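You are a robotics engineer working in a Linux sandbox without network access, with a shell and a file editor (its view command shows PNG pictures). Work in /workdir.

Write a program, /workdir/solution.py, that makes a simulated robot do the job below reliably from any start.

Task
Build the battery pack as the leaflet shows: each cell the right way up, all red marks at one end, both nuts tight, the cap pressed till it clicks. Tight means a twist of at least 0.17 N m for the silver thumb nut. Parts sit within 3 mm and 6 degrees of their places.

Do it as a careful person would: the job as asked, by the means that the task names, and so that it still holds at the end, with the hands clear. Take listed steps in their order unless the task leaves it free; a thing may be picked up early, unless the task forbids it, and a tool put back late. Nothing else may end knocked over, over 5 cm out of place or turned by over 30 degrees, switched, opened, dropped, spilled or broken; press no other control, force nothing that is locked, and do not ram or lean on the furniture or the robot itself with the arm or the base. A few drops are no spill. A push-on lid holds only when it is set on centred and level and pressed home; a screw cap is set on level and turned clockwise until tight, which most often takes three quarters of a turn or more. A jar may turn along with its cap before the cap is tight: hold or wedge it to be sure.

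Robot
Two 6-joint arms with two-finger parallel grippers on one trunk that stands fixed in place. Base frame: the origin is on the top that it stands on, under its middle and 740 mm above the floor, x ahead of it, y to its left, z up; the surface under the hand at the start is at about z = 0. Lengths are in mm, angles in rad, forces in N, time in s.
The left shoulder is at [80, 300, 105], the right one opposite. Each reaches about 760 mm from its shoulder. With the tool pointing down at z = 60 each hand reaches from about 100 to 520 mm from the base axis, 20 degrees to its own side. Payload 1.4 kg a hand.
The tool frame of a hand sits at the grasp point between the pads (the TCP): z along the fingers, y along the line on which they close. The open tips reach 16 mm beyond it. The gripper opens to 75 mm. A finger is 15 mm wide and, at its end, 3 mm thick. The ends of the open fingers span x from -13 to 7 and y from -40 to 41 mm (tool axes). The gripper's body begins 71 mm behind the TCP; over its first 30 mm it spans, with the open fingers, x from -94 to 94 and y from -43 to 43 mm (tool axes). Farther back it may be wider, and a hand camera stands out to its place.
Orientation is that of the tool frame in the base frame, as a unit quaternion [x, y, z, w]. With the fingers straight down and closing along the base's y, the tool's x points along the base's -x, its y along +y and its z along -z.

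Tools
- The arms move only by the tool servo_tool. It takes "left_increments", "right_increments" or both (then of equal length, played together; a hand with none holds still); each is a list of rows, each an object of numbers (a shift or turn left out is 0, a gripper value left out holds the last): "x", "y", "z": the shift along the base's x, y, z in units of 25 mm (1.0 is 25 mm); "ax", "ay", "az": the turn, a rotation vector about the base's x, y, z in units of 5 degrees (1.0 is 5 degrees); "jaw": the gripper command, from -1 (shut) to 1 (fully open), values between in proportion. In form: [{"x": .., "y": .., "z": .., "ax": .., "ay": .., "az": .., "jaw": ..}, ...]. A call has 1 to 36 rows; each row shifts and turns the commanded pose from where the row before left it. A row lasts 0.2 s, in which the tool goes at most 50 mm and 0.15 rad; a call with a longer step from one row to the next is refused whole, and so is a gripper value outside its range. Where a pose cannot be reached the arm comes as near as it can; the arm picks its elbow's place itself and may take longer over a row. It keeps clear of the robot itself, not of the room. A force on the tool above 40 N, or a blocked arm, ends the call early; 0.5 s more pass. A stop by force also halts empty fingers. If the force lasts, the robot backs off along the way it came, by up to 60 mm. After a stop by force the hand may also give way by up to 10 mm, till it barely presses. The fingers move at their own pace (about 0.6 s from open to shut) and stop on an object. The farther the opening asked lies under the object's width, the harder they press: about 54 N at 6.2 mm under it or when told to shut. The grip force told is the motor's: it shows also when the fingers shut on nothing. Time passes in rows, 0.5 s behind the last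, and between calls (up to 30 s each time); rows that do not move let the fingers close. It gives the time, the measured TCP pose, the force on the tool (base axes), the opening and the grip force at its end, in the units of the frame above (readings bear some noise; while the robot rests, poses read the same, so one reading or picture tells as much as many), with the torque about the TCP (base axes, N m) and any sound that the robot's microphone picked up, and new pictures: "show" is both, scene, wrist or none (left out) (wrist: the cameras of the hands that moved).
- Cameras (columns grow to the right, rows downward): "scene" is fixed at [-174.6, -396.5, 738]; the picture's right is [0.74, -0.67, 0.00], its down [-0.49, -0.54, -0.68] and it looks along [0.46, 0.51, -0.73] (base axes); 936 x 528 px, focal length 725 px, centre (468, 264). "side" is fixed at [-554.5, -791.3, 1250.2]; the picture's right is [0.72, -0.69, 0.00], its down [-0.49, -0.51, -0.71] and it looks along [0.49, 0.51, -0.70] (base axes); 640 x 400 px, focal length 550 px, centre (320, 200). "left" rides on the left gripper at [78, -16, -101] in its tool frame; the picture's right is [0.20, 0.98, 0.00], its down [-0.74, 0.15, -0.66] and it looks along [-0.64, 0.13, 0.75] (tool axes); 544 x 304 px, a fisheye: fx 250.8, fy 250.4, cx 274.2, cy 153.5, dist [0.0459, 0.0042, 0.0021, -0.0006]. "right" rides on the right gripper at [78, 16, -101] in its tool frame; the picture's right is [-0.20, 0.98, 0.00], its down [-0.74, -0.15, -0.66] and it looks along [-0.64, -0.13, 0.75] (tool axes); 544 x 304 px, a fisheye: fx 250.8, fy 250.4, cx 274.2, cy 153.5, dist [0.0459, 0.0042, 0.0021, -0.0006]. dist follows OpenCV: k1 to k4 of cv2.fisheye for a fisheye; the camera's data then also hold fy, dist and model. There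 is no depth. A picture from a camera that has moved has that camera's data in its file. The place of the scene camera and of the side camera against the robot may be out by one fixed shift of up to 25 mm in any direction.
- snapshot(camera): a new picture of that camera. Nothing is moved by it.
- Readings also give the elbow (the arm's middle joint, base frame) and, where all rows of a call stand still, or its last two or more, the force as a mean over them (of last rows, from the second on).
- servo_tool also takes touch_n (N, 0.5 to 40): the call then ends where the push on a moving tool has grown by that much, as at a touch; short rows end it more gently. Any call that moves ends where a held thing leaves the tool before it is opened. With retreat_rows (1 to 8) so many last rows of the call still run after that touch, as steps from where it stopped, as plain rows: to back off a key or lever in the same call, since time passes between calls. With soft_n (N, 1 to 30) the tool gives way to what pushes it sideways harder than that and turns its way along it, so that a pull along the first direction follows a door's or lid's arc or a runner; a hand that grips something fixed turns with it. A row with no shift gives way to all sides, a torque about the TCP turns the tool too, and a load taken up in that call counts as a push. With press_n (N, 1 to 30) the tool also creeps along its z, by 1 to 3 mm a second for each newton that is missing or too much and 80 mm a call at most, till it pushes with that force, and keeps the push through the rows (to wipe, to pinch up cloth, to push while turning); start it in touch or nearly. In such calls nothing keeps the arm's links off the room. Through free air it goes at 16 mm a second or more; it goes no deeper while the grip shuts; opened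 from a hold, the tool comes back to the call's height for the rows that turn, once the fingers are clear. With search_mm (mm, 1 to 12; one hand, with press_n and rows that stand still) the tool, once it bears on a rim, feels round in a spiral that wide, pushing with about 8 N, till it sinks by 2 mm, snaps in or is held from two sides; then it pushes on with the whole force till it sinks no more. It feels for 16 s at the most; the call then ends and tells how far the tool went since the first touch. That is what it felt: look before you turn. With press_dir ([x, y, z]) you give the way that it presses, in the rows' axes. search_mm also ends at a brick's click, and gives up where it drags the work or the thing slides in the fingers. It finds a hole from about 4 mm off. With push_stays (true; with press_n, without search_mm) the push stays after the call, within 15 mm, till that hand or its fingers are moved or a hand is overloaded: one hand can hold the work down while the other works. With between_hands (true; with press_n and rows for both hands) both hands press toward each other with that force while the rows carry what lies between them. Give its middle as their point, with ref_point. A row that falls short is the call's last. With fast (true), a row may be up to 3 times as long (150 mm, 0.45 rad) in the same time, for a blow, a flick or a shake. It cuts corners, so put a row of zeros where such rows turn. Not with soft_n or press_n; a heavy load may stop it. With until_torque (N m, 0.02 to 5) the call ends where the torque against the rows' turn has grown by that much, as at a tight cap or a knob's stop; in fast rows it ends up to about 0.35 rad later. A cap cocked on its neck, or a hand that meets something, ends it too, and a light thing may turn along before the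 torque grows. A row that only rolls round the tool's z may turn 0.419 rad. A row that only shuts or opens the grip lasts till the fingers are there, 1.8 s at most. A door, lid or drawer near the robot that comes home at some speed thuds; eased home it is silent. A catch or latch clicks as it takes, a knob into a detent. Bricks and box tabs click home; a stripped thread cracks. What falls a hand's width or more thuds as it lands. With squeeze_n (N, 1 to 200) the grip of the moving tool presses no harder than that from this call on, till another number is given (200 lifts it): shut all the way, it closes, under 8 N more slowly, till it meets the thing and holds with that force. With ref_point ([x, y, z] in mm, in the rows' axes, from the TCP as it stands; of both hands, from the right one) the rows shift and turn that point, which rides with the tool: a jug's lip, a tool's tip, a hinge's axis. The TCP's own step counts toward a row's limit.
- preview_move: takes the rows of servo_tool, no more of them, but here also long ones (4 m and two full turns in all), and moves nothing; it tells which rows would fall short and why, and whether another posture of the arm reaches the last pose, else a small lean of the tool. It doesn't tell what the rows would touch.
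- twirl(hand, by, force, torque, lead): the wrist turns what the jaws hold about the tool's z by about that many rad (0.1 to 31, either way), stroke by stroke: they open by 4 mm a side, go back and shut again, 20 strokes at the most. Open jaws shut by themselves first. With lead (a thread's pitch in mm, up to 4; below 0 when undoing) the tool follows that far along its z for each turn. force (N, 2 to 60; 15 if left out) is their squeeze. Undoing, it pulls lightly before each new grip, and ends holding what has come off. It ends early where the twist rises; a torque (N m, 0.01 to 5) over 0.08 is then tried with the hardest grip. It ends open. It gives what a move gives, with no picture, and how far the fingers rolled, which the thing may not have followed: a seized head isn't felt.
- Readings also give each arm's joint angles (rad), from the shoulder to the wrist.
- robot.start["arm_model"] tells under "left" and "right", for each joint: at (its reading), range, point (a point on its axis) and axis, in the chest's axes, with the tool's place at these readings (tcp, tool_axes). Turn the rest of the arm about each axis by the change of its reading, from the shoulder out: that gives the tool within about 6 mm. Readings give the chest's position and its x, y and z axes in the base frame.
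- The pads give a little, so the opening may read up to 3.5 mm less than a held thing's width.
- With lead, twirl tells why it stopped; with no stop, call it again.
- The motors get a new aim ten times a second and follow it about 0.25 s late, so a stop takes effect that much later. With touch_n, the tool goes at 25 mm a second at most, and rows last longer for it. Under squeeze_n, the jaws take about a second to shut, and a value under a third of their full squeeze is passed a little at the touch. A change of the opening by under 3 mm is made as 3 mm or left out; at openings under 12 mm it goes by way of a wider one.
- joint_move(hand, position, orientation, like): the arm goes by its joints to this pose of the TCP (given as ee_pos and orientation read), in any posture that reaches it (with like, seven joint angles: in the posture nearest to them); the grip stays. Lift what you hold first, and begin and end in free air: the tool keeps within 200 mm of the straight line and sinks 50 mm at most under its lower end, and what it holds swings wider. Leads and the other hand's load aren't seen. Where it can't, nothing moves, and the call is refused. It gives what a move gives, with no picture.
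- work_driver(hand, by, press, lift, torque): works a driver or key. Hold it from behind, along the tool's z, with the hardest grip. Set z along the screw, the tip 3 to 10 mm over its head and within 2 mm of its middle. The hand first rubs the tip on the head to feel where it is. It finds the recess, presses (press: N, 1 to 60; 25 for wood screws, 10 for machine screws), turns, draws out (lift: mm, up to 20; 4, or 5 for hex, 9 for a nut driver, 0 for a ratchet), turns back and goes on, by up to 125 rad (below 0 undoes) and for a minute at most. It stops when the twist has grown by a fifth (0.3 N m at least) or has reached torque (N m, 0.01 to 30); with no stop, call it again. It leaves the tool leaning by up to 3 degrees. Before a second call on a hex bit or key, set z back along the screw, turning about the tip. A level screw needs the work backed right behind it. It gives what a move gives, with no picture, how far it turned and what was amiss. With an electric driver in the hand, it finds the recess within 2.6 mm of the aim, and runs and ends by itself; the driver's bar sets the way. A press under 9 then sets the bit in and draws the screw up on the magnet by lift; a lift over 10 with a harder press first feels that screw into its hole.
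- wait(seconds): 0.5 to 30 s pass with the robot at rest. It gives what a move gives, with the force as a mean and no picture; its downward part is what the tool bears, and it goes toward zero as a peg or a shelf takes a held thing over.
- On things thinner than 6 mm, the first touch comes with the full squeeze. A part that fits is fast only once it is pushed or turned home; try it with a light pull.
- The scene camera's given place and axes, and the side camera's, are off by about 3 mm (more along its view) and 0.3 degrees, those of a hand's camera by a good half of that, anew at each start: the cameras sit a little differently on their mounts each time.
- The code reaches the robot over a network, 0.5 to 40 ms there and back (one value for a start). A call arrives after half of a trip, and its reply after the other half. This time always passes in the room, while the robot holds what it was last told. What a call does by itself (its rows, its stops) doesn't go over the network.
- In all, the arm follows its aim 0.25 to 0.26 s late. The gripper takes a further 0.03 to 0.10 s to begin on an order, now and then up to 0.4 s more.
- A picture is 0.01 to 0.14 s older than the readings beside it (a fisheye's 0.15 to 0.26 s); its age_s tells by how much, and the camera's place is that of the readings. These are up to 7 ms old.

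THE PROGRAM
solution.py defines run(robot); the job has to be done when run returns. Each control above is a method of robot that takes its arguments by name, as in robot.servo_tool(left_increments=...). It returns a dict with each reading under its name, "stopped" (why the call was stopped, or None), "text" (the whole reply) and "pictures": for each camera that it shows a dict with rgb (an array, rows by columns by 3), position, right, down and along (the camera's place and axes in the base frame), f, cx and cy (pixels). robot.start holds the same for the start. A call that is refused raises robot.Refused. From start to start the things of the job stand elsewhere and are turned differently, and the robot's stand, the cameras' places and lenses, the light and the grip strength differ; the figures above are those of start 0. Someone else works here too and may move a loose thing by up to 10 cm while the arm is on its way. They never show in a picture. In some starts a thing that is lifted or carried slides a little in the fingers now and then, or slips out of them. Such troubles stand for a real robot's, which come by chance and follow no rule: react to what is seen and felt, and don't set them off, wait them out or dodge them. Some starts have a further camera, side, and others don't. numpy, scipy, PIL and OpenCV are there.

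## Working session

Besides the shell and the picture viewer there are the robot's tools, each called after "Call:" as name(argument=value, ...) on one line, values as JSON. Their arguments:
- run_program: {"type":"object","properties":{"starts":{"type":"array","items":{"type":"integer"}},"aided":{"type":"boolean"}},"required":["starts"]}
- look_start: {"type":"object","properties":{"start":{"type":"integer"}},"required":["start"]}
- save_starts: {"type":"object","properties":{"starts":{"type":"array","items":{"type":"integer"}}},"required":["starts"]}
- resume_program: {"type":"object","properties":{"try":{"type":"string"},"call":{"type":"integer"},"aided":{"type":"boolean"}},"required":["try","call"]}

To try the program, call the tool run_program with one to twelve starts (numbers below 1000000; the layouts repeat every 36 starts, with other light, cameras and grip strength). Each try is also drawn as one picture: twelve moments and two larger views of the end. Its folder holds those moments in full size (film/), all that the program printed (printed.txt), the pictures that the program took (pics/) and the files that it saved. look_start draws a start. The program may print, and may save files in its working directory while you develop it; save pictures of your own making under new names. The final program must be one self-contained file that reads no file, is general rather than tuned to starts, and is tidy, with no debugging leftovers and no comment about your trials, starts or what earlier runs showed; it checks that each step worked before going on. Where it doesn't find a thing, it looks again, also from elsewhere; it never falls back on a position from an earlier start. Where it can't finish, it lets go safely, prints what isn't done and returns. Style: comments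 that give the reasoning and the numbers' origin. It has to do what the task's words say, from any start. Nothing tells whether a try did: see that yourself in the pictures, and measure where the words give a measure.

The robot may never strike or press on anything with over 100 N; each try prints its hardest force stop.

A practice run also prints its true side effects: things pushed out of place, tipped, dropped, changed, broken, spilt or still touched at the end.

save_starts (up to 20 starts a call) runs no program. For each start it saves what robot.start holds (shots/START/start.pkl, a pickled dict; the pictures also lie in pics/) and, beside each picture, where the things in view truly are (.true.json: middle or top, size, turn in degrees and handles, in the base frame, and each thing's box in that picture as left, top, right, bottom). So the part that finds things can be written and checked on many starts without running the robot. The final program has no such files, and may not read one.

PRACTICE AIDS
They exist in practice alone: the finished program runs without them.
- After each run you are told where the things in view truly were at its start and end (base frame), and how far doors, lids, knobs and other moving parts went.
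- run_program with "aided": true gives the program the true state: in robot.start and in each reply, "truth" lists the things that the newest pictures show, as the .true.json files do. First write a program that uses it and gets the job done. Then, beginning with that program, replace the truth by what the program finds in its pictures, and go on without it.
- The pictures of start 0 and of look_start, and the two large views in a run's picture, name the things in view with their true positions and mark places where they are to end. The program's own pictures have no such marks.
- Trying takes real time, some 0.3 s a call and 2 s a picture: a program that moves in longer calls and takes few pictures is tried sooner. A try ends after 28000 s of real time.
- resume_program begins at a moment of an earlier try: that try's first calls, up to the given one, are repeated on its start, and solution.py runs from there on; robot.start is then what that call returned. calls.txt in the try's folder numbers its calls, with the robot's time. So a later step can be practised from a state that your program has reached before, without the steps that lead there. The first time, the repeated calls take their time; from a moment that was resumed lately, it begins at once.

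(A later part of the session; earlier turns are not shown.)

```bash
cd /workdir && cat src/50_survey.py src/80_plan.py
```

```text
# ------------------------------------------------------------------ survey

# The table as far as the arms reach it, in maps of 2 mm cells; a row is one x.
CELL = 2.0
MAP_X, MAP_Y = np.arange(-40, 680, CELL), np.arange(-720, 800, CELL)
MAP_XY = grid(MAP_X, MAP_Y).reshape(len(MAP_X), len(MAP_Y), 2)
IN_REACH = np.any([np.linalg.norm(MAP_XY - arm_base(hand)[:2], axis=-1) < 620 for hand in HANDS], 0)


def map_window(view, reach=400):
    x, y = view.camera[:2, 3]
    return (slice(*np.searchsorted(MAP_X, (x - reach, x + reach))),
            slice(*np.searchsorted(MAP_Y, (y - reach, y + reach))))


def fill(image, points, value):
    """Paints the ground under some points into a map."""
    cells = (points[:, :2] - MAP_XY[0, 0])[:, ::-1] / CELL
    cv2.fillConvexPoly(image, cv2.convexHull(np.rint(cells).astype(np.int32)), value)


def map_pixels(view, z):
    """The window of the map that a view covers, its pixels at height z, and how well each is seen."""
    window = map_window(view)
    xy = MAP_XY[window]
    points = np.concatenate([xy, np.full(xy.shape[:2] + (1,), z)], -1)
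    uv = view.project(points)
    steep = unit(view.camera[:3, 3] - points)[..., 2]
    return window, uv, (sample(view.free(), uv) > 0.99) * view.inside(uv) * ramp(steep, 0.6, 1) ** 2


def matched_rays(views):
    """Pairs of sight lines to the same speck, found in the pictures laid flat on the table."""
    sift, found = cv2.SIFT_create(500, contrastThreshold=0.03), []
    for view in views:
        window, uv, seen = map_pixels(view, 10)
        flat = sample(cv2.cvtColor(view.rgb, cv2.COLOR_RGB2GRAY), uv)
        mask = cv2.erode((seen > 0).astype(np.uint8), np.ones((9, 9)))
        # Laid flat, all pictures are turned alike, so the specks need no angle.
        keys = [cv2.KeyPoint(*k, 0, 1, o) for *k, o in sorted({(*k.pt, k.size, k.octave)
                                                               for k in sift.detect(flat, mask)})]
        keys, codes = sift.compute(flat, keys)
        if keys:
            at = np.array([k.pt for k in keys])[:, ::-1] * CELL + MAP_XY[window][0, 0]
            found.append((view, at, unit(codes), view.rays(view.project(np.c_[at, np.full(len(at), 10)]))))
    pairs = []
    for (a, at_a, code_a, rays_a), (b, at_b, code_b, rays_b) in itertools.combinations(found, 2):
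        likeness = code_a @ code_b.T * (np.linalg.norm(at_a[:, None] - at_b, axis=2) < 70)
        best, ranked = likeness.argmax(1), np.sort(likeness, 1)
        good = (ranked[:, -1] > 0.88) & (likeness.argmax(0)[best] == np.arange(len(best)))
        good &= 1 - ranked[:, -1] < 0.6 * (1 - ranked[:, -2])
        pairs += [(views.index(a), views.index(b), rays_a[i], rays_b[best[i]]) for i in np.nonzero(good)[0]]
    return [np.array(column) for column in zip(*pairs)]


def calibrate(views, belief):
    """Finds the arms' errors, and each view's own, that make matched sight lines meet."""
    ia, ib, rays_a, rays_b = matched_rays(views)

    def misses(a, b, slack):
        ea, eb = a[ia, :3, 3], b[ib, :3, 3]
        ra, rb = np.einsum("nij,nj->ni", a[ia, :3, :3], rays_a), np.einsum("nij,nj->ni", b[ib, :3, :3], rays_b)
        # Most specks are some 8 mm high. Another height only shifts the two along one line.
        gap = (ea + ra * (8 - ea[:, 2:]) / ra[:, 2:] - eb - rb * (8 - eb[:, 2:]) / rb[:, 2:])[:, :2]
        drift = ra[:, :2] / ra[:, 2:] - rb[:, :2] / rb[:, 2:]
        along = unit(drift)
        return np.r_[(gap[:, 0] * along[:, 1] - gap[:, 1] * along[:, 0]) / slack,
                     (gap * along).sum(1) / (slack + 10 * np.linalg.norm(drift, axis=1))]

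    n, start = len(belief.arms), belief.arms.copy()
    prior = np.diag(np.r_[np.zeros(n), np.tile(1 / WOBBLE ** 2, len(views))])
    prior[:n, :n] = np.linalg.inv(belief.cov[:n, :n])
    x = np.zeros(len(prior))
    for slack in (16, 12, 9, 6, 4, 3, 2, 1.5, 1.5, 1.5, 1.5, 1.5):
        chain = np.zeros((len(views), 6, len(x)))
        for i, view in enumerate(views):
            own, wobble = slice(n + 6 * i, n + 6 * i + 6), belief.block(view.hand, "wobble")
            belief.arms = start + x[:n]
            belief.arms[wobble] = x[own]
            belief.joints = dict(view.joints)
            belief.aim(view)
            chain[i, :, :n] = belief.camera_jacobian(view.hand)[:, :n]
            chain[i, :, own], chain[i, :, wobble] = chain[i, :, wobble], 0
        cameras = np.array([view.camera for view in views])
        miss, J = misses(cameras, cameras, slack), 0
        for k in range(6):
            moved = cameras @ exp(1e-5 * np.eye(6)[k])
            J = (J + (misses(moved, cameras, slack) - miss)[:, None] / 1e-5 * chain[np.tile(ia, 2), k]
                 + (misses(cameras, moved, slack) - miss)[:, None] / 1e-5 * chain[np.tile(ib, 2), k])
        weight = 1 / (1 + miss ** 2) ** 2
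        information = (J.T * weight) @ J + prior
        x -= np.linalg.solve(information, (J.T * weight) @ miss + prior @ x)
    # One speck is in many pairs, so the result is less sure than their number says.
    belief.cov[:n, :n] = np.linalg.inv(0.1 * information + 0.9 * prior)[:n, :n]
    belief.arms = start + x[:n]


class Mosaics:
    """Colour grades of all survey pictures, laid on level planes and averaged."""

    def __init__(self, views):
        self.views, self.laid, self.maps = views, {}, {}

    def __call__(self, colour, z):
        if z not in self.laid:
            self.laid[z] = [map_pixels(view, z) for view in self.views]
        if (colour, z) not in self.maps:
            total, weight = np.zeros((2,) + MAP_XY.shape[:2], np.float32)
            for view, (window, uv, seen) in zip(self.views, self.laid[z]):
                seen = seen * (0.15 if view.dazzled() else 1)
                total[window] += seen * sample(view.colour(colour), uv)
                weight[window] += seen
            self.maps[colour, z] = total / (weight + 1e-4)
        return self.maps[colour, z]


def boxes(*spans):
    return lambda x, y: np.any([(x0 <= x) & (x <= x1) & (y0 <= y) & (y <= y1) for x0, x1, y0, y1 in spans], 0)


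def discs(r, *centres):
    return lambda x, y: np.any([np.hypot(x - cx, y - cy) <= r for cx, cy in centres or [(0, 0)]], 0)


def without(a, b):
    return lambda x, y: a(x, y) & ~b(x, y)


def border(half_x, half_y, gap=3, width=5):
    a, b = half_x + gap, half_y + gap
    return without(boxes((-a - width, a + width, -b - width, b + width)), boxes((-a, a, -b, b)))


MARKS = boxes((-68, -52, 13, 24), (-68, -52, -24, -13))
BETWEEN_MARKS = boxes((-68, -52, -8, 8), (-46, -36, -26, 26))
SLAB = without(boxes((-68, 68, -27, 27)), MARKS)
HOLES = discs(7, *CELL_HOLES)
WEB = without(SLAB, discs(11, *CELL_HOLES))
LYING = turn(y=np.pi / 2)

# How a part shows from above: its kind, its pose, the turn after which it looks the same, and clues.
# A clue is a colour, a height, where that colour is, where it is not, and the step that counts in full.
LOOKS = (
    ("case", shift(), 360, (("red", 30, MARKS, BETWEEN_MARKS, 0.6), ("dark", 30, WEB, None, 1),
                            ("light", 30, WEB, HOLES, 0.25))),
    ("cover", shift(z=6), 360, (("red", 14, MARKS, BETWEEN_MARKS, 0.6), ("dark", 14, SLAB, None, 1),
                                ("brass", 22, boxes((-20, -4, -4, 4)), SLAB, 0.6))),
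    ("board", shift(z=6), 360, (("red", 8, MARKS, BETWEEN_MARKS, 0.6), ("green", 8, SLAB, border(70, 29), 0.8))),
    ("frame", shift(z=4), 180, (("light", 8, WEB, HOLES, 0.6), ("pale", 8, WEB, None, 1))),
    ("red plate", shift(), 180, (("red", 8, boxes((-8, 8, -19, 19)), border(10, 22), 0.8),)),
    ("blue plate", shift(), 180, (("blue", 8, boxes((-20, 20, -19, 19)), None, 1),)),
    ("black plate", shift(), 180, (("black", 8, boxes((-7, 7, -18, 18)), border(10, 22), 0.7),
                                   ("brass", 8, discs(4), boxes((-6, 6, 7, 17), (-6, 6, -17, -7)), 0.4))),
    ("nut", shift(), 0, (("light", 8, without(discs(10), discs(5)), discs(2.5), 0.6),
                         ("light", 8, without(discs(10), discs(5)), without(discs(17), discs(13)), 0.5))),
    ("cap", shift(), 180, (("orange", 8, boxes((-10, 10, -6, 6)), border(10, 6), 0.8),)),
    ("cell", shift(z=36), 0, (("red", 62, discs(9), without(discs(22), discs(15)), 0.7),)),
    ("cell", shift(z=14) @ LYING, 360, (("teal", 14, boxes((-32, 19, -8, 8)), border(32, 9), 0.8),
                                        ("red", 14, boxes((21, 32, -8, 8)), None, 0.8))),
    ("panel", shift(z=6), 180, (("yellow", 46, boxes((-44, 44, -2, 2)), border(45, 9), 0.6),)),
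)


def candidates(mosaics, period, clues, most):
    """The best places and headings for a look, as (score, pose)."""
    def kernel(region, angle):
        axis = np.arange(-88, 88.1, 1.0)
        x, y = np.meshgrid(axis, axis, indexing="ij")
        c, s = np.cos(angle), np.sin(angle)
        mask = cv2.blur(region(c * x + s * y, c * y - s * x).astype(np.float32), (3, 3))[::2, ::2]
        return mask / mask.sum()

    best, best_angle = np.zeros((2,) + MAP_XY.shape[:2], np.float32)
    for angle in np.arange(0, max(period, 1), 9) * DEG:
        score = 1
        for colour, z, inside, outside, full in clues:
            k = kernel(inside, angle) - (kernel(outside, angle) if outside else 0)
            cut = 44 - np.abs(np.array(np.nonzero(k)) - 44).max()
            k = k[cut:89 - cut, cut:89 - cut]
            score = score * np.clip(cv2.filter2D(mosaics(colour, z), -1, k) / full, 0.03, 1.2)
        best_angle[score > best] = angle
        best = np.maximum(best, score)
    best, out = best ** (1 / len(clues)) * IN_REACH, []
    for _ in range(most):
        at = np.unravel_index(best.argmax(), best.shape)
        if best[at] < 0.25:
            break
        out.append((float(best[at]), shift(*MAP_XY[at]) @ turn(z=best_angle[at])))
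        cv2.circle(best, (int(at[1]), int(at[0])), 9, 0, -1)
    return out


def best_views(views, M, most):
    def merit(view):
        uv = view.project(carry(M, grid((-25, 0, 25), (-25, 0, 25), (10,))))
        return (np.mean(view.inside(uv) * sample(view.free(), uv)) ** 2 * (0.5 if view.dazzled() else 1)
                / np.linalg.norm(view.camera[:3, 3] - M[:3, 3]))
    return sorted(views, key=merit, reverse=True)[:most]


WOOD_TOP = 14       # the trays, racks and stands are about this high
COUNTS = {**dict.fromkeys(SHAPES, 1), "cell": 8, "panel": 2, "nut": 2}


def middle(kind, M):
    return carry(M, SHAPES[kind].solids[0].centre if kind != "cell" else np.zeros(3))


def detect(views, wanted, fixed):
    """Kinds and poses of up to so many loose parts of each kind; `fixed` are bodies known to be there."""
    mosaics, fits, found = Mosaics(views), [], []
    for kind, rest, period, clues in LOOKS:
        for score, M in candidates(mosaics, period, clues, wanted[kind] + 5) if wanted[kind] else ():
            slab = SHAPES[kind].solids[0].radius > 60       # these may lie aslant on other things
            prior = spread(3, 3, 5, 7, 5, 5) if slab else spread(2, 2, 3, 4, 4, 5)
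            fit = Fit(best_views(views, M, 4), SHAPES[kind], M @ rest, prior, fixed, 1.2)
            fits.append((fit.quality * np.sqrt(min(score, 1)), kind, fit.pose))
    bodies = list(fixed)
    for merit, kind, M in sorted(fits, key=lambda f: -f[0]):
        centre = middle(kind, M)
        taken = any(solid.distance(carry(inv(B), centre)) < 1.5 for B, solid in bodies)
        if merit > 0.33 and not taken and sum(k == kind for k, *_ in found) < wanted[kind]:
            found.append((kind, M, merit))
            bodies += [(M, solid) for solid in SHAPES[kind].solids]
    return found


def terrain(views, bodies):
    """A height for each cell of the map that all else than the parts is taken to stay under."""
    table, wood, weight = np.zeros((3,) + MAP_XY.shape[:2], np.float32)
    under = np.zeros(MAP_XY.shape[:2], np.uint8)
    outlines = [carry(M, solid.corners) for M, solid in bodies]
    for corners in outlines:
        fill(under, corners, 1)
    for view in views:
        parts = np.zeros(view.rgb.shape[:2], np.uint8)
        for corners in outlines:
            uv = view.project((corners[:, None] + corners).reshape(-1, 3) / 2)
            if view.inside(uv, -20).any():
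                cv2.fillConvexPoly(parts, cv2.convexHull(np.rint(uv).astype(np.int32)), 1)
        window, uv, seen = map_pixels(view, 4)
        seen = seen * (sample(cv2.dilate(parts, np.ones((7, 7))), uv) == 0) * (0.15 if view.dazzled() else 1)
        table[window] += seen * sample(view.colour("table"), uv)
        wood[window] += seen * sample(view.colour("wood"), uv)
        weight[window] += seen
    under = cv2.dilate(under, np.ones((7, 7))) > 0
    table, wood = table / (weight + 1e-3), wood / (weight + 1e-3)
    unknown = ((table + wood < 0.5) & ~under).astype(np.uint8)
    unknown = cv2.morphologyEx(unknown, cv2.MORPH_OPEN, np.ones((3, 3)))
    # Pale paper passes for table, so a leaflet, far off and wide, is taken to fill all behind its front.
    far = cv2.morphologyEx(unknown * (MAP_XY[..., 0] > 470), cv2.MORPH_CLOSE, np.ones((5, 21)))
    front = cv2.morphologyEx(np.maximum.accumulate(far, 0), cv2.MORPH_OPEN, np.ones((1, 100)))
    unknown |= front
    # Things stand no taller than they look wide from several sides; the leaflet slopes at some 65 degrees.
    inward = cv2.distanceTransform(unknown, cv2.DIST_L2, 5) * CELL
    wooden = cv2.morphologyEx(((wood > 0.4) & ~under).astype(np.uint8), cv2.MORPH_OPEN, np.ones((2, 2)))
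    return np.maximum(np.minimum(unknown * (8 + 2.4 * inward), 300), wooden * WOOD_TOP)
# ---------------------------------------------------------------- planning

class Grip:
    """A way to hold a part: the tool's pose in the part's axes and the width between the pads."""

    def __init__(self, tool, width, spare, cost):
        self.tool, self.width, self.cost = tool, width, cost
        self.open = min(width + 2 * spare, FULL_OPEN)


PITCHES = (0, 8, 16, 24, 32, 42, -12, -24)      # degrees; above 0 the fingers lean away from the camera
ROUND = range(0, 360, 15)
ACROSS, ALONG = (0, 180), (90, 270)


def grips(z, width, headings, offsets=(0,), pitches=PITCHES, spare=7, base=np.eye(4), cost=0.0):
    """Grips from above whose fingertips, 15 mm wide, end at height z."""
    return [Grip(base @ shift(x, 0, z + 7 * abs(np.sin(p * DEG))) @ turn(z=h * DEG) @ turn(y=-p * DEG) @ DOWN
                 @ shift(x=1.5, z=-TIP), width, spare, cost + (p / 30) ** 2 + (x / 40) ** 2)
            for x in offsets for h in headings for p in pitches]


SLAB_OFFSETS = (0, 14, -14, 28, -28, 42, -42)
GRIPS = {
    "case": grips(19, 58, ACROSS, (0, 14, -14, 28, -28), spare=9),
    "panel": grips(30, 2, ACROSS, (0, 14, -14, 26, -26), spare=9),
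    "cell": grips(CELL_HALF - 14, 18, ROUND),
    "frame": grips(-1, 58, ACROSS, SLAB_OFFSETS, spare=9),
    "board": grips(-2, 58, ACROSS, SLAB_OFFSETS, spare=9),
    "cover": grips(1, 58, ACROSS, SLAB_OFFSETS, spare=9),
    "red plate": grips(4, 33.4, ACROSS) + grips(4, 15, ALONG),
    "black plate": grips(4, 33.4, ACROSS) + grips(4, 15, ALONG),
    "blue plate": grips(4, 33.4, ACROSS) + grips(4, 39, ALONG),
    "nut": grips(3, 24.6, ROUND, pitches=(0,)),
    "cap": grips(4, 13, ACROSS) + grips(4, 21.4, ALONG, cost=0.5),
}
# The pack is held by one end, the hand leaning far out, clear of the hand that turns the other end's nut.
HOLDS = {end: [grip for z in (10, 16) for grip in grips(z, 58, (90 + 90 * end,), (60 * end,), (42,), 9)]
         + grips(16, 58, (90 - 90 * end,), (60 * end,), (-44,), 9) for end in (1, -1)}
FLIP = turn(x=np.pi)
# Cells are held at the red end (1) or the other (-1). A lying one is taken beyond the cradle's rails.
END_GRIPS = {1: GRIPS["cell"], -1: grips(CELL_HALF - 14, 18, ROUND, base=FLIP)}
SIDE_GRIPS = {end: grips(-3.5, 18, ACROSS, (30 * end,), base=inv(LYING)) for end in (1, -1)}


def likenesses(kind):
    """The turns about its z after which a part is the same."""
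    return [turn(z=a * DEG) for a in {"cell": ROUND, "nut": ROUND, "case": (0,), "board": (0,), "cover": (0,)}
            .get(kind, ACROSS)]


class Place:
    """Where a part belongs in the case. Heights are those of its underside, over the table."""

    def __init__(self, kind, x, y, seat, entry, above, flipped=False, release=None):
        self.kind, self.x, self.y, self.flipped = kind, x, y, flipped
        self.seat, self.entry, self.above = seat, entry, above
        self.release = seat if release is None else release

    def pose(self, z):
        M = shift(self.x, self.y, z + (CELL_HALF if self.kind == "cell" else 0))
        return M @ FLIP if self.flipped else M


def leaflet():
    """The leaflet's steps 2 to 10, in order. Rows of cells count from the case's red end."""
    return ([Place("panel", 0, y, 12, CASE_TOP, 66) for y in (SLOT_Y, -SLOT_Y)]
            + [Place("cell", x, y, 4.5, CASE_TOP, 74, flipped=x in (-12, 36), release=21) for x, y in CELL_HOLES]
            + [Place("frame", 0, 0, 63, STUD_TOP, 110)]
            + [Place(kind, x, 0, 69.3, 73, 90) for kind, x in (("red plate", -36), ("blue plate", 0), ("black plate", 36))]
            + [Place("board", 0, 0, 81.2, STUD_TOP, 110), Place("cover", 0, 0, 84.5, STUD_TOP, 110)]
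            + [Place("nut", x, 0, 93.5, STUD_TOP, 110) for x in STUDS]
            + [Place("cap", PLUG_X, 0, 93.5, 102, 110)])


def strain(poses, hand):
    """A cost for tool poses near the joints' stops; infinite beyond them."""
    room = joint_room(ik(poses, hand))
    return np.where(room > 0.05, 2 * ramp(room, 0.25, 0.05) ** 2, np.inf)


def backed(tool, by, up=EZ):
    """A tool pose drawn back upward, but in the plane of its fingers."""
    y = tool[..., :3, 1]
    out = tool.copy()
    out[..., :3, 3] += by * unit(up - (y @ up)[..., None] * y)
    return out


def site_cost(poses):
    """A hand can roll all round while pointing down only 140 to 370 mm from its base. So the pack is best
    built between the arms, with one end toward each."""
    centre, axis = poses[..., :2, 3], poses[..., :2, 0] * np.sign(poses[..., 1:2, 0])
    cost = 6 * ramp(np.abs(poses[..., 0, 0]), 0.3, 0.9)
    for hand in HANDS:
        to = centre - arm_base(hand)[:2]
        stud = np.linalg.norm(to + SIDE[hand] * STUDS[1] * axis, axis=-1)
        cost += 6 * (ramp(stud, 335, 400) + ramp(stud, 210, 140) + 2 * ramp(np.linalg.norm(to, axis=-1), 385, 520))
    return cost


class Planner:
    """Rates poses of a hand that handles a thing. The other arm is parked, or `beside` it as it takes it."""

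    def __init__(self, arms, hand, thing, beside=None):
        self.hand, self.thing, self.known = hand, thing, {}
        family = arms.belief.family(thing)
        self.skin = np.concatenate([carry(np.eye(4) if t is thing else t.pose, t.shape.skin) for t in family])
        self.room = Room(arms, hand, family, parked(OTHER[hand]))
        self.taking = self.room if beside is None else Room(arms, hand, family, beside)

    def crowding(self, poses, width, taking=True):
        """A cost for too little room round the hand; infinite where it would hit something."""
        key = (np.round(poses, 1).tobytes(), width)
            room, postures = self.taking if taking else self.room, ik(poses, self.hand)
            hard = min(room.clearance(q, width) for q in postures)
            soft = room.clearance(postures[0], width, wood=True) if taking and hard > -0.5 else 9
            self.known[key] = 3 * ramp(hard, 7, 0) ** 2 + 2 * ramp(soft, 3, -3) if hard > -0.5 else np.inf

    def fits(self, grip):
        """Whether the part itself leaves room for the hand's body."""
        return gap([(grip.tool @ M, s) for M, s in hand_solids(self.hand, grip.width)[len(FINGERS):]], self.skin) > 4

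    def put_down(self, grip, ways, bound=np.inf, prices=0):
        """The cheapest of some ways, each a stack of the part's poses from its place up: cost, number."""
        poses = ways @ grip.tool
        costs, best = strain(poses, self.hand).max(1) + prices, (bound, None)
        for i in np.argsort(costs):
            if costs[i] >= best[0]:
                break
            best = min(best, (costs[i] + self.crowding(poses[i], grip.width + 6, False), i), key=lambda b: b[0])
        return best

    def serves(self, choices, ways):
        """The least cost of putting a cell in, however it came into the hand."""
        return min(grip.cost + self.put_down(grip, ways)[0] for grip in choices[:len(PITCHES)])

    def carry(self, choices, source, ways=None, bound=np.inf, up=EZ, prices=0):
        """The cheapest grip with which the part can be taken and put down: cost, grip."""
        tools = source @ np.array([grip.tool for grip in choices])
        picks = np.stack([backed(tools, by, up) for by in (0, 15, LIFT)], 1)
        first = strain(picks, self.hand).max(1) + [grip.cost for grip in choices]
        least = first.copy()
        for i in np.nonzero(np.isfinite(first))[0] if ways is not None else ():
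            least[i] += (strain(ways @ choices[i].tool, self.hand).max(1) + prices).min()
        best = bound, None
        for i in np.argsort(least):
            if least[i] >= best[0]:
                break
            if self.fits(choices[i]):
                cost = first[i] + self.crowding(picks[i], choices[i].open)
                if ways is not None and cost < best[0]:
                    more, way = self.put_down(choices[i], ways, best[0] - cost, prices)
                    cost += np.inf if way is None else more
                best = min(best, (cost, choices[i]), key=lambda b: b[0])
        return best


LIFT = 42       # clear of racks and stands, and far enough off to see a part whole
```

```bash
cd /workdir && cat src/85_handle.py src/87_table.py dev/harness.py dev/x3.py build.py
```

```text
# ---------------------------------------------------------------- handling

class Lost(Stuck):
    """A part is not where it was believed to be."""


class Handler(Scene):
    """Takes parts and sets them into the case."""

    @property
    def case(self):
        return next(t for t in self.belief.things if t.kind == "case")

    def ways(self, place):
        """The ways in, as poses of the part: where it is let go, where it enters, and above."""
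        case = self.belief.where(self.case)
        heights = (place.release, (place.release + place.above) / 2, place.above)
        return np.array([[case @ place.pose(z) @ S for z in heights] for S in likenesses(place.kind)])

    def park(self, hand):
        if np.abs(self.belief.joints[hand] - parked(hand)).max() > 0.1:
            self.travel(hand, parked(hand))

    def withdraw(self, hand, by, up=EZ):
        """Draws the hand back in the plane of its fingers, as far as the joints allow."""
        goals = [backed(self.belief.where(hand), part * by, up) for part in (1, 0.8, 0.6, 0.4, 0.2)]
        self.glide(hand, next((M for M in goals if joint_room(ik(M, hand)) > 0), goals[-1]), 60)

    def see(self, hand, *things):
        """Takes a picture and finds these things in it. Says of each whether it showed."""
        view, = self.look(hand)
        return [self.find(view, thing) for thing in things]

    def find(self, view, thing):
        belief = self.belief
        if thing.parent in HANDS:       # it may have slid or swung between the pads
            pads = inv(thing.pose) @ shift(z=TIP - 4)
            slacks = [spread_at(pads, k, 0.3, k, 1, 2.5 * k, 1) for k in (3, 8)]
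        else:                           # it may have been pushed along the table
            level = pose(belief.where(thing)[:3, :3].T)
            slacks = [spread_at(level, k, k, 1, 1, 1, k) for k in (4, 13)] if thing.parent is None else ()
        # The case shows where the pack stands, and so does the topmost of frame, board and cover.
        top = [t for t in self.seated() if t.kind in SLABS and t.place][-1:] if thing is self.case else []
        shown = [belief.observe(view, t, mover=thing, slacks=slacks).good for t in top]
        return belief.observe(view, thing, slacks=() if any(shown) else slacks).good or any(shown)

    def close_in(self, hand, thing, grip, up=EZ):
        """Brings the open fingers round a thing, looking at it on the way."""
        def goal(by):
            return backed(self.belief.where(thing) @ grip.tool, by, up)

        self.travel(hand, goal(LIFT), grip.open)
        if not self.see(hand, thing)[0]:
            raise Lost(f"the {thing.kind} is not where it was")
        M = self.belief.where(thing)
        if thing.kind not in ("cell", "panel") and abs(M[2, 3]) < 2.5 and tilt(M) < 5 * DEG:
            self.belief.rest(thing, 0, 0.3, 0.3)
        self.glide(hand, goal(20))
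        self.see(hand, thing)
        self.glide(hand, goal(3), 40)
        self.settle(hand, goal(0))
        note('grip miss', np.round(log(inv(goal(0)) @ self.belief.where(hand))[:3], 1))

    def take(self, hand, thing, grip, up=EZ):
        belief, giver = self.belief, thing.parent
        self.close_in(hand, thing, grip, up)
        self.shut(hand, thing, grip)
        if giver:
            self.jaws(giver, 40)
            self.withdraw(giver, LIFT, -belief.where(giver)[:3, 2])
        else:
            self.withdraw(hand, LIFT)
        self.see(hand, thing)

    def hand_over(self, giver, end, ways):
        """Holds a cell out between the arms, and the other hand takes it by its free end."""
        belief, cell, taker = self.belief, self.held(giver), OTHER[giver]
        choices, free = END_GRIPS[end], end * EZ
        shows = np.tile(np.eye(4), (6000, 1, 1))
        shows[:, :3, :3] = Rotation.random(len(shows), random_state=RNG).as_matrix()
        shows[:, :3, 3] = RNG.uniform((230, -120, 190), (400, 120, 300), (len(shows), 3))
        costs = np.maximum(*(strain(shows @ inv(cell.pose) @ shift(z=-by), giver) for by in (0, LIFT)))
        costs -= SIDE[taker] * (shows[:, 1, :3] @ free)
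        tools, room = np.array([grip.tool for grip in choices]), Room(self, giver)
        for i in np.nonzero(costs < -0.3)[0]:
            both = np.maximum(strain(shows[i] @ tools, taker), strain(shows[i] @ shift(*LIFT * free) @ tools, taker))
            costs[i] += np.sort(both)[len(both) // 5] - 10
        best = (np.inf,)
        for i in np.argsort(costs)[:8]:
            q, up = ik(shows[i] @ inv(cell.pose), giver), shows[i, :3, :3] @ free
            if costs[i] < np.inf and room.clearance(q, 40, self.load(giver)) > 12:
                cost, grip = Planner(self, taker, cell, q).carry(choices, shows[i], ways, best[0], up)
                best = (cost, q, grip, up) if grip else best
        if best[0] == np.inf:
            raise Stuck("the hands cannot meet")
        _, q, grip, up = best
        note('show', fk(q, giver)[:3, 3].round(), up.round(1), round(best[0], 2))
        self.travel(giver, q)
        self.see(giver, cell)
        self.take(taker, cell, grip, up)
        self.park(giver)

    def bring(self, place, hands=HANDS):
        """Takes a part for a place, in a grip that it can be put in with. Returns the hand that holds it."""
        ways, need, best = self.ways(place), -1 if place.flipped else 1, (np.inf,)
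        serves = {}
        for thing, hand in itertools.product(self.loose(place.kind), hands):
            M, planner = self.belief.where(thing), Planner(self, hand, thing)
            lying = thing.kind == "cell" and tilt(M) > 0.8
            plans = [] if lying or place.flipped else [(0, GRIPS[thing.kind], 0)]
            if thing.kind == "cell":
                serves = serves or {h: Planner(self, h, thing).serves(END_GRIPS[need], ways) for h in HANDS}
                # Each hand-over changes the hand and the end that is held. Standing cells are kept for
                # the places that need none.
                for end, choices in (SIDE_GRIPS if lying else {1: END_GRIPS[1]}).items():
                    passes = 2 if end == need else 1
                    plans.append((4 * passes + 4 * (lying != place.flipped)
                                  + serves[OTHER[hand] if passes == 1 else hand], choices, passes))
            for extra, choices, passes in plans:
                cost, grip = planner.carry(choices, M, None if passes else ways, best[0] - extra)
                if grip:
                    best = (cost + extra, hand, thing, grip, passes)
        if best[0] == np.inf:
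            raise Stuck("no plan")
        _, hand, thing, grip, passes = best
        note('plan', place.kind, hand, round(best[0], 2), passes, 'pitch', round(np.arccos(-grip.tool[2, 2]) / DEG), grip.tool[:3, 3].round())
        self.park(OTHER[hand])
        self.take(hand, thing, grip)
        for left in reversed(range(passes)):
            self.hand_over(hand, -need if left else need, None if left else ways)
            hand = OTHER[hand]
        return hand

    def shut(self, hand, thing, grip):
        belief = self.belief
        width = self.jaws(hand, 0)
        note('width', width, 'of', grip.width)
        if not grip.width - 4.5 < width < grip.width + 2.5:
            raise Stuck(f"the fingers missed the {thing.kind}")
        # The pads centre and align the part; along them it stays about where it was.
        pads = grip.tool @ shift(z=TIP - 4)
        belief.hand_to(thing, hand, spread_at(pads, 0.4, 3, 0.4, 6, 1.5, 6))
        off = log(inv(shift(z=TIP - 4)) @ thing.pose @ pads)
        J = np.zeros((6, len(belief.cov)))
        J[:, thing.slot] = adjoint(inv(pads))
        belief.learn(J[1::2], -off[1::2], (0.25, 1.2 * DEG, 1.2 * DEG))

    def seated(self):
        return sorted((t for t in self.belief.things if t.parent is self.case), key=lambda t: t.pose[2, 3])

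    def miss(self, thing, goal):
        """How far a part is from a pose in the case, in the case's axes."""
        now = inv(self.belief.where(self.case)) @ self.belief.where(thing)
        return np.r_[(now - goal)[:3, 3], rotvec(now @ inv(goal))]

    def lower(self, hand, place, z):
        """Lowers the held part to a height, with a light push. False if it is caught above it."""
        def above():
            return self.miss(self.held(hand), place.pose(z))[2]

        self.play({hand: self.line(hand, shift(z=-above() - 2) @ self.aims[hand], 25)})
        note('lower', z, self.miss(self.held(hand), place.pose(z))[:3].round(1))
        return above() < 1.8

    def approach(self, hand, place):
        """Brings the held part over its place, after a look at the pack. Returns the tool's pose as a
        function of the part's height, and how the part is turned."""
        belief, thing = self.belief, self.held(hand)
        _, way = Planner(self, hand, thing).put_down(Grip(inv(thing.pose), self.width(hand), 0, 0), self.ways(place))
        if way is None:
            raise Stuck(f"the {thing.kind} cannot be brought to its place in this grip")
        turned = likenesses(place.kind)[way]

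        def goal(z):
            return belief.where(self.case) @ place.pose(z) @ turned @ inv(thing.pose)

        # A frame, board or cover in the hand hides the pack, so that is looked at from beside it.
        sides = [shift(z=abs(y) / 7) @ goal(max(place.above, 110) if y else place.above) @ shift(y=y * SIDE[hand])
                 for y in (0, 65, -65)[place.kind in SLABS:]]
        for M in sides:
            if strain(M, hand) < np.inf and Room(self, hand).clearance(ik(M, hand), self.width(hand), self.load(hand)) > -1:
                self.travel(hand, M)
                if self.see(hand, self.case, thing)[0]:
                    break
        else:
            raise Lost("the case is not where it was")
        if np.linalg.norm((goal(place.above) - belief.where(hand))[:3, 3]) > 12:
            self.travel(hand, goal(place.above))
        return goal, turned

    def enter(self, hand, place, goal, depths):
        """The joints slip by about a millimetre at a time, more than some parts have room for. One that is
        caught on a rim is lifted and tried a little to one side, then another."""
        thing, hover = self.held(hand), place.entry + 4
        reach = 0 if place.kind in ("cell", "nut") else thing.shape.corners[:, :2].max()
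        for ring in ((0, 1), (1.2, 5), (0, 1), (2.2, 9), (3.2, 12)):
            for k, (aside, *_) in enumerate(Shape.ring(0, 0, 0, *ring)):
                self.glide(hand, shift(*aside) @ goal(hover), 40)
                if k == 0:
                    self.settle(hand, shift(*aside) @ goal(hover), 1.2, 4, reach)
                    self.see(hand, self.case, thing)
                self.settle(hand, shift(*aside) @ goal(hover), 0.7, 4 if ring[0] else 10, reach)
                note('hover', self.miss(thing, place.pose(hover))[:3].round(1))
                keep(self, 'hover')
                if all(self.lower(hand, place, z) for z in depths):
                    return
        raise Stuck(f"the {thing.kind} does not go in")

    def release(self, hand, place, turned):
        """Lets go, and looks whether the part sits in its place."""
        belief, thing, seat = self.belief, self.held(hand), place.pose(place.seat) @ turned
        self.jaws(hand, self.width(hand) + 9)
        belief.reset(thing, self.case, seat, spread(1, 1, 2, 4, 4, 2))
        self.withdraw(hand, 30)
        shown = self.see(hand, self.case, thing)[1]
        miss = self.miss(thing, seat)
        note('seated', shown, miss[:3].round(1), (miss[3:] / DEG).round(1))
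        belief.reset(thing, self.case, seat, spread(0.25, 0.25, 0.5, 0.3, 0.3, 0.2))
        thing.place = place

    def insert(self, hand, place):
        goal, turned = self.approach(hand, place)
        self.enter(hand, place, goal, sorted({max(place.entry - 5, place.release), place.release}, reverse=True))
        self.release(hand, place, turned)
# ------------------------------------------------------ moving things about

class Mover(Handler):
    """Sets things down elsewhere on the table."""

    def spots(self, thing, xs, ys, headings):
        """Poses on the bare table that leave room round a thing, and a price for having little."""
        free = (self.bare & IN_REACH).astype(np.uint8)
        for other in self.belief.things:
            if other not in self.belief.family(thing):
                fill(free, carry(self.belief.where(other), other.shape.corners), 0)
        room = cv2.distanceTransform(free, cv2.DIST_L2, 5) * CELL
        poses = np.array([shift(x, y) @ turn(z=a * DEG) for x, y, a in grid(xs, ys, headings)])
        low, high = thing.shape.corners.min(0), thing.shape.corners.max(0)
        plan = grid(np.linspace(low[0], high[0], 11), np.linspace(low[1], high[1], 5), (0,), (1,))
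        cells = ((poses @ plan.T)[:, :2].transpose(0, 2, 1) - MAP_XY[0, 0]) / CELL
        margins = sample(room, cells[..., ::-1]).min(1)
        return poses[margins > 9], 3 * ramp(margins[margins > 9], 45, 9) ** 2

    def relocate(self, thing, poses, prices, bound=np.inf):
        """Carries a thing to the best of some poses on the table, if that costs less than a bound."""
        cheapest = np.argsort(prices)[:150]
        ways, prices = shift(z=1) @ poses[cheapest, None] @ np.array([shift(z=z) for z in (0, 15, LIFT)]), prices[cheapest]
        best = (bound,)
        for hand in HANDS if len(ways) else ():
            planner = Planner(self, hand, thing)
            cost, grip = planner.carry(GRIPS[thing.kind], self.belief.where(thing), ways, best[0], prices=prices)
            best = (cost, hand, planner, grip) if grip else best
        if best[0] == bound:
            return False
        _, hand, planner, grip = best
        note('relocate', thing.kind, hand, round(best[0], 2), 'pitch', round(np.arccos(-grip.tool[2, 2]) / DEG), grip.tool[:3, 3].round())
        self.park(OTHER[hand])
        self.take(hand, thing, grip)
        self.set_down(hand, poses[cheapest[planner.put_down(grip, ways, prices=prices)[1]]])
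        return True

    def set_down(self, hand, M):
        belief, thing = self.belief, self.held(hand)
        note('set down', M[:3, 3], round(heading(M) / DEG))
        self.travel(hand, shift(z=LIFT) @ M @ inv(thing.pose))
        self.see(hand, thing)
        self.glide(hand, shift(z=12) @ M @ inv(thing.pose), 50)
        self.glide(hand, shift(z=-1.5) @ M @ inv(thing.pose), 20)
        note('height', belief.where(thing)[2, 3].round(1))
        self.jaws(hand, self.width(hand) + 12)
        belief.hand_to(thing, None, spread(2.5, 2.5, 3, 3, 3, 2))
        belief.rest(thing, 0, 0.2, 0.1)
        self.withdraw(hand, LIFT)
        self.see(hand, thing)

    def site_case(self):
        """Moves the case to a place that suits the arms better, if there is one free."""
        now = site_cost(self.belief.where(self.case))
        if now > 1:
            poses, prices = self.spots(self.case, range(130, 400, 12), range(-96, 97, 12), range(0, 360, 15))
            self.relocate(self.case, poses, prices + site_cost(poses), now + 1)
import pickle,os,sys,time,json,traceback
np.set_printoptions(precision=2,suppress=True,linewidth=170)
class Tap:
    """dev wrapper: counts calls, logs replies"""
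    def __init__(s,robot,n=0): s._r=robot;s.start=robot.start;s.Refused=robot.Refused;s.n=n;s.f=open('trace.txt','w')
    def __getattr__(s,name):
        def f(**k):
            r=getattr(s._r,name)(**k);s.n+=1
            extra=[l for l in r['text'].split('\n') if l.split(':')[0].split('_')[0] not in('t','left','right','chest position','chest axes') and 'joints allow' not in l and 'picture' not in l]
            hs=[h for h in HANDS if h+'_increments' in k or k.get('hand')==h]
            who='>'.join(fr.name for fr in traceback.extract_stack()[:-1] if fr.name not in('run','call','play','<module>') and 'solution' in fr.filename)
            s.f.write(f"{s.n} t{r.get('t')} {who} n{len(k.get(hs[0]+'_increments',[]))} { {a:b for a,b in k.items() if 'incr' not in a} or ''} "+' '.join(f"{h[0]}{np.round(r[h+'_ee_pos'],1).tolist()} F{np.round(r[h+'_contact_force']).astype(int).tolist()} w{r[h+'_gripper_width']}" for h in hs)+f" {r['stopped'] or ''} {' | '.join(extra)}\n");s.f.flush()
            return r
        return f
TAP=[None]
def note(*a):
    t=' '.join(str(x) for x in a);TAP[0].f.write('   # '+t+'\n');TAP[0].f.flush()
_observe=Belief.observe
def _obs(self,view,thing,*a,**k):
    self.aim(view);M0=self.where(thing);C0=view.camera;cov=self.cov.copy()
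    J=self.jacobian(thing)-adjoint(inv(M0)@view.camera)@self.camera_jacobian(view.hand);prior=J@self.cov@J.T+FIT_FLOOR
    bl=[(self.where(t),t.kind) for t in self.things if t is not thing]
    f=_observe(self,view,thing,*a,**k)
    if TAP[0] and 'survey' not in [fr.name for fr in traceback.extract_stack()]:
        d=log(inv(M0)@f.pose);os.makedirs('fits',exist_ok=True);n=TAP[0].n;i=len(os.listdir('fits'))
        note(f"fit{i} {view.hand[0]} {thing.kind} q{f.quality:.2f} n{f.count} {'ok' if f.good else 'BAD'} d{np.round(d[:3],1).tolist()} {np.round(d[3:]/DEG,1).tolist()} sd{np.round(np.sqrt(np.diag(prior))[:3],1).tolist()}")
        v={k:x for k,x in view.__dict__.items() if k not in('maps','robot','rgb')};v['camera']=C0;v['rgb']=cv2.imencode('.png',view.rgb)[1]
        pickle.dump(dict(v=v,kind=thing.kind,guess=M0,prior=prior,pose=f.pose,bl=bl,q=f.quality,n=n,held=thing.parent if thing.parent in HANDS else None,true={h:self.true_joints(h,view.joints[h]) for h in HANDS}),open(f'fits/{i:03d}.pkl','wb'))
    return f
Belief.observe=_obs
class _P(pickle.Pickler):
    def persistent_id(s,o):
        if isinstance(o,Tap): return 'robot'
class _U(pickle.Unpickler):
    def persistent_load(s,i): return TAP[0]
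    def find_class(s,m,n): return globals()[n] if n in globals() and not m.startswith(('numpy','builtins','cv2')) else super().find_class(m,n)
def keep(job,tag):
    import types
    m=sys.modules.setdefault(Belief.__module__,types.ModuleType(Belief.__module__))
    for k,v in list(globals().items()):
        if isinstance(v,type): setattr(m,k,v)
    st=dict(job.__dict__);st['reply']={k:v for k,v in st['reply'].items() if k!='pictures'};st['ground']=st['ground'].astype(np.float32)
    os.makedirs('keep',exist_ok=True);_P(open(f'keep/{TAP[0].n:04d}_{tag}.pkl','wb')).dump(st)
def begin(robot,cls):
    """fresh start, or the kept state named in /workdir/resume.txt if this is a resumed try"""
    if robot.start['t']<0.5: TAP[0]=Tap(robot);return cls(TAP[0]),False
    f=open('/workdir/resume.txt').read().strip();TAP[0]=Tap(robot,int(os.path.basename(f)[:4]))
    job=cls.__new__(cls);job.__dict__.update(_U(open(f,'rb')).load());return job,True
def run(robot):
    job,res=begin(robot,Handler)
    if not res: job.survey();keep(job,'survey')
    done=len(job.seated())
    for t in job.seated():
        if t.kind=='frame': job.belief.reset(t,job.case,shift(z=63)@turn(z=np.pi*round(heading(t.pose)/np.pi)),spread(.25,.25,.5,.3,.3,.2))
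    for place in leaflet()[done:16]:
        t=time.time()
        try:
            hand=next((h for h in HANDS if job.held(h)),None) or job.bring(place)
            keep(job,'held');job.insert(hand,place);keep(job,'done')
        except Stuck as e: print(place.kind,e);break
        print(place.kind,round(time.time()-t))
import glob,sys,shutil
src=''.join(open(f).read().rstrip('\n')+'\n\n\n' for f in sorted(glob.glob('/workdir/src/*.py'))).rstrip('\n')+'\n'
open('/workdir/dev/lib.py','w').write(src)
if len(sys.argv)>1:
    if sys.argv[1]=='final': open('/workdir/solution.py','w').write(src)
    else: open('/workdir/solution.py','w').write(src+'\n\n'+''.join(open(f).read()+'\n' for f in sys.argv[1:]))
print(src.count('\n'),'lines')
```

```bash
cd /workdir && ls runs/028_start1 runs/028_start1/keep && head -30 runs/028_start1/trace.txt | cut -c1-220
```

```text
runs/028_start1:
calls.txt
film
film.png
keep
printed.txt
solution.py
trace.txt

runs/028_start1/keep:
0612_regrip.pkl
0619_regrip.pkl
0628_regrip.pkl
0637_regrip.pkl
0646_regrip.pkl
0657_regrip.pkl
0667_regrip.pkl
0677_regrip.pkl
0688_regrip.pkl
605 t981.2 lower n2  r[236.4, -33.2, 120.1] F[2, 1, 2] w22.2  
   # lower 99 [ 0.1 -0.4  0.4]
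606 t983.8 sweep n10 {'until_torque': 0.25} r[238.0, -39.4, 118.4] F[-2, -4, 0] w22.2  
607 t986.3 sweep n10 {'until_torque': 0.25} r[234.0, -41.2, 120.7] F[3, 2, 4] w22.2  
608 t988.8 sweep n10 {'until_torque': 0.25} r[231.2, -36.1, 123.2] F[1, -1, 2] w22.2  
609 t989.5 sweep n1 {'until_torque': 0.25} r[230.8, -35.8, 123.2] F[2, 1, 3] w22.2  
610 t990.7 jaws n2  r[230.9, -35.3, 122.6] F[3, 2, 2] w33.1  
611 t997.4 sweep n31  r[235.5, -31.9, 118.1] F[1, 4, 3] w33.1  
612 t998.5 jaws n2  r[235.0, -32.7, 117.9] F[0, 0, 0] w23.1  
613 t1001.1 sweep n10 {'until_torque': 0.25} r[237.9, -38.2, 116.0] F[0, 1, 3] w22.3  
614 t1003.6 sweep n10 {'until_torque': 0.25} r[235.3, -41.1, 117.9] F[2, 5, 4] w22.3  
615 t1006.1 sweep n10 {'until_torque': 0.25} r[231.4, -37.3, 120.6] F[2, 3, 4] w22.3  
616 t1007.1 sweep n2 {'until_torque': 0.25} r[230.9, -36.5, 120.6] F[1, 1, 2] w22.3  
617 t1008.2 jaws n2  r[230.9, -35.8, 120.6] F[-1, -4, 0] w33.3  
618 t1014.9 sweep n31  r[235.9, -32.3, 115.3] F[0, 2, 2] w33.3  
619 t1016.0 jaws n2  r[235.6, -32.9, 115.3] F[0, 0, 0] w23.2  
620 t1018.7 sweep n10 {'until_torque': 0.25} r[237.4, -37.9, 112.9] F[0, -1, 3] w22.3  
621 t1021.2 sweep n10 {'until_torque': 0.25} r[234.7, -41.3, 115.1] F[-2, -2, 0] w22.3  
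622 t1023.8 sweep n10 {'until_torque': 0.25} r[231.4, -37.3, 117.8] F[1, 2, 4] w22.2  
623 t1024.7 sweep n2 {'until_torque': 0.25} r[231.5, -36.4, 118.3] F[3, 2, 5] w22.2  
624 t1025.6 jaws n2  r[230.6, -36.6, 115.4] F[0, 0, 0] w33.1  
625 t1032.3 sweep n31  r[235.7, -30.7, 113.4] F[-1, -1, -2] w33.1  
626 t1033.1 settle n1  r[235.7, -32.0, 113.8] F[0, 2, 0] w33.1  
627 t1033.8 settle n1  r[235.6, -32.2, 114.3] F[0, 1, 0] w33.1  
628 t1034.9 jaws n2  r[235.5, -32.9, 114.1] F[0, 2, 1] w23.1  
629 t1037.5 sweep n10 {'until_torque': 0.25} r[237.0, -38.6, 112.3] F[1, 2, 1] w22.3  
630 t1040.0 sweep n10 {'until_torque': 0.25} r[234.3, -41.4, 114.0] F[1, 1, 2] w22.3  
631 t1042.5 sweep n10 {'until_torque': 0.25} r[231.0, -36.7, 116.9] F[1, 2, 3] w22.2  
632 t1043.5 sweep n2 {'until_torque': 0.25} r[230.5, -35.7, 117.1] F[0, 0, 2] w22.2  
633 t1044.6 jaws n2  r[231.1, -35.3, 115.6] F[1, 0, 1] w33.1  
```

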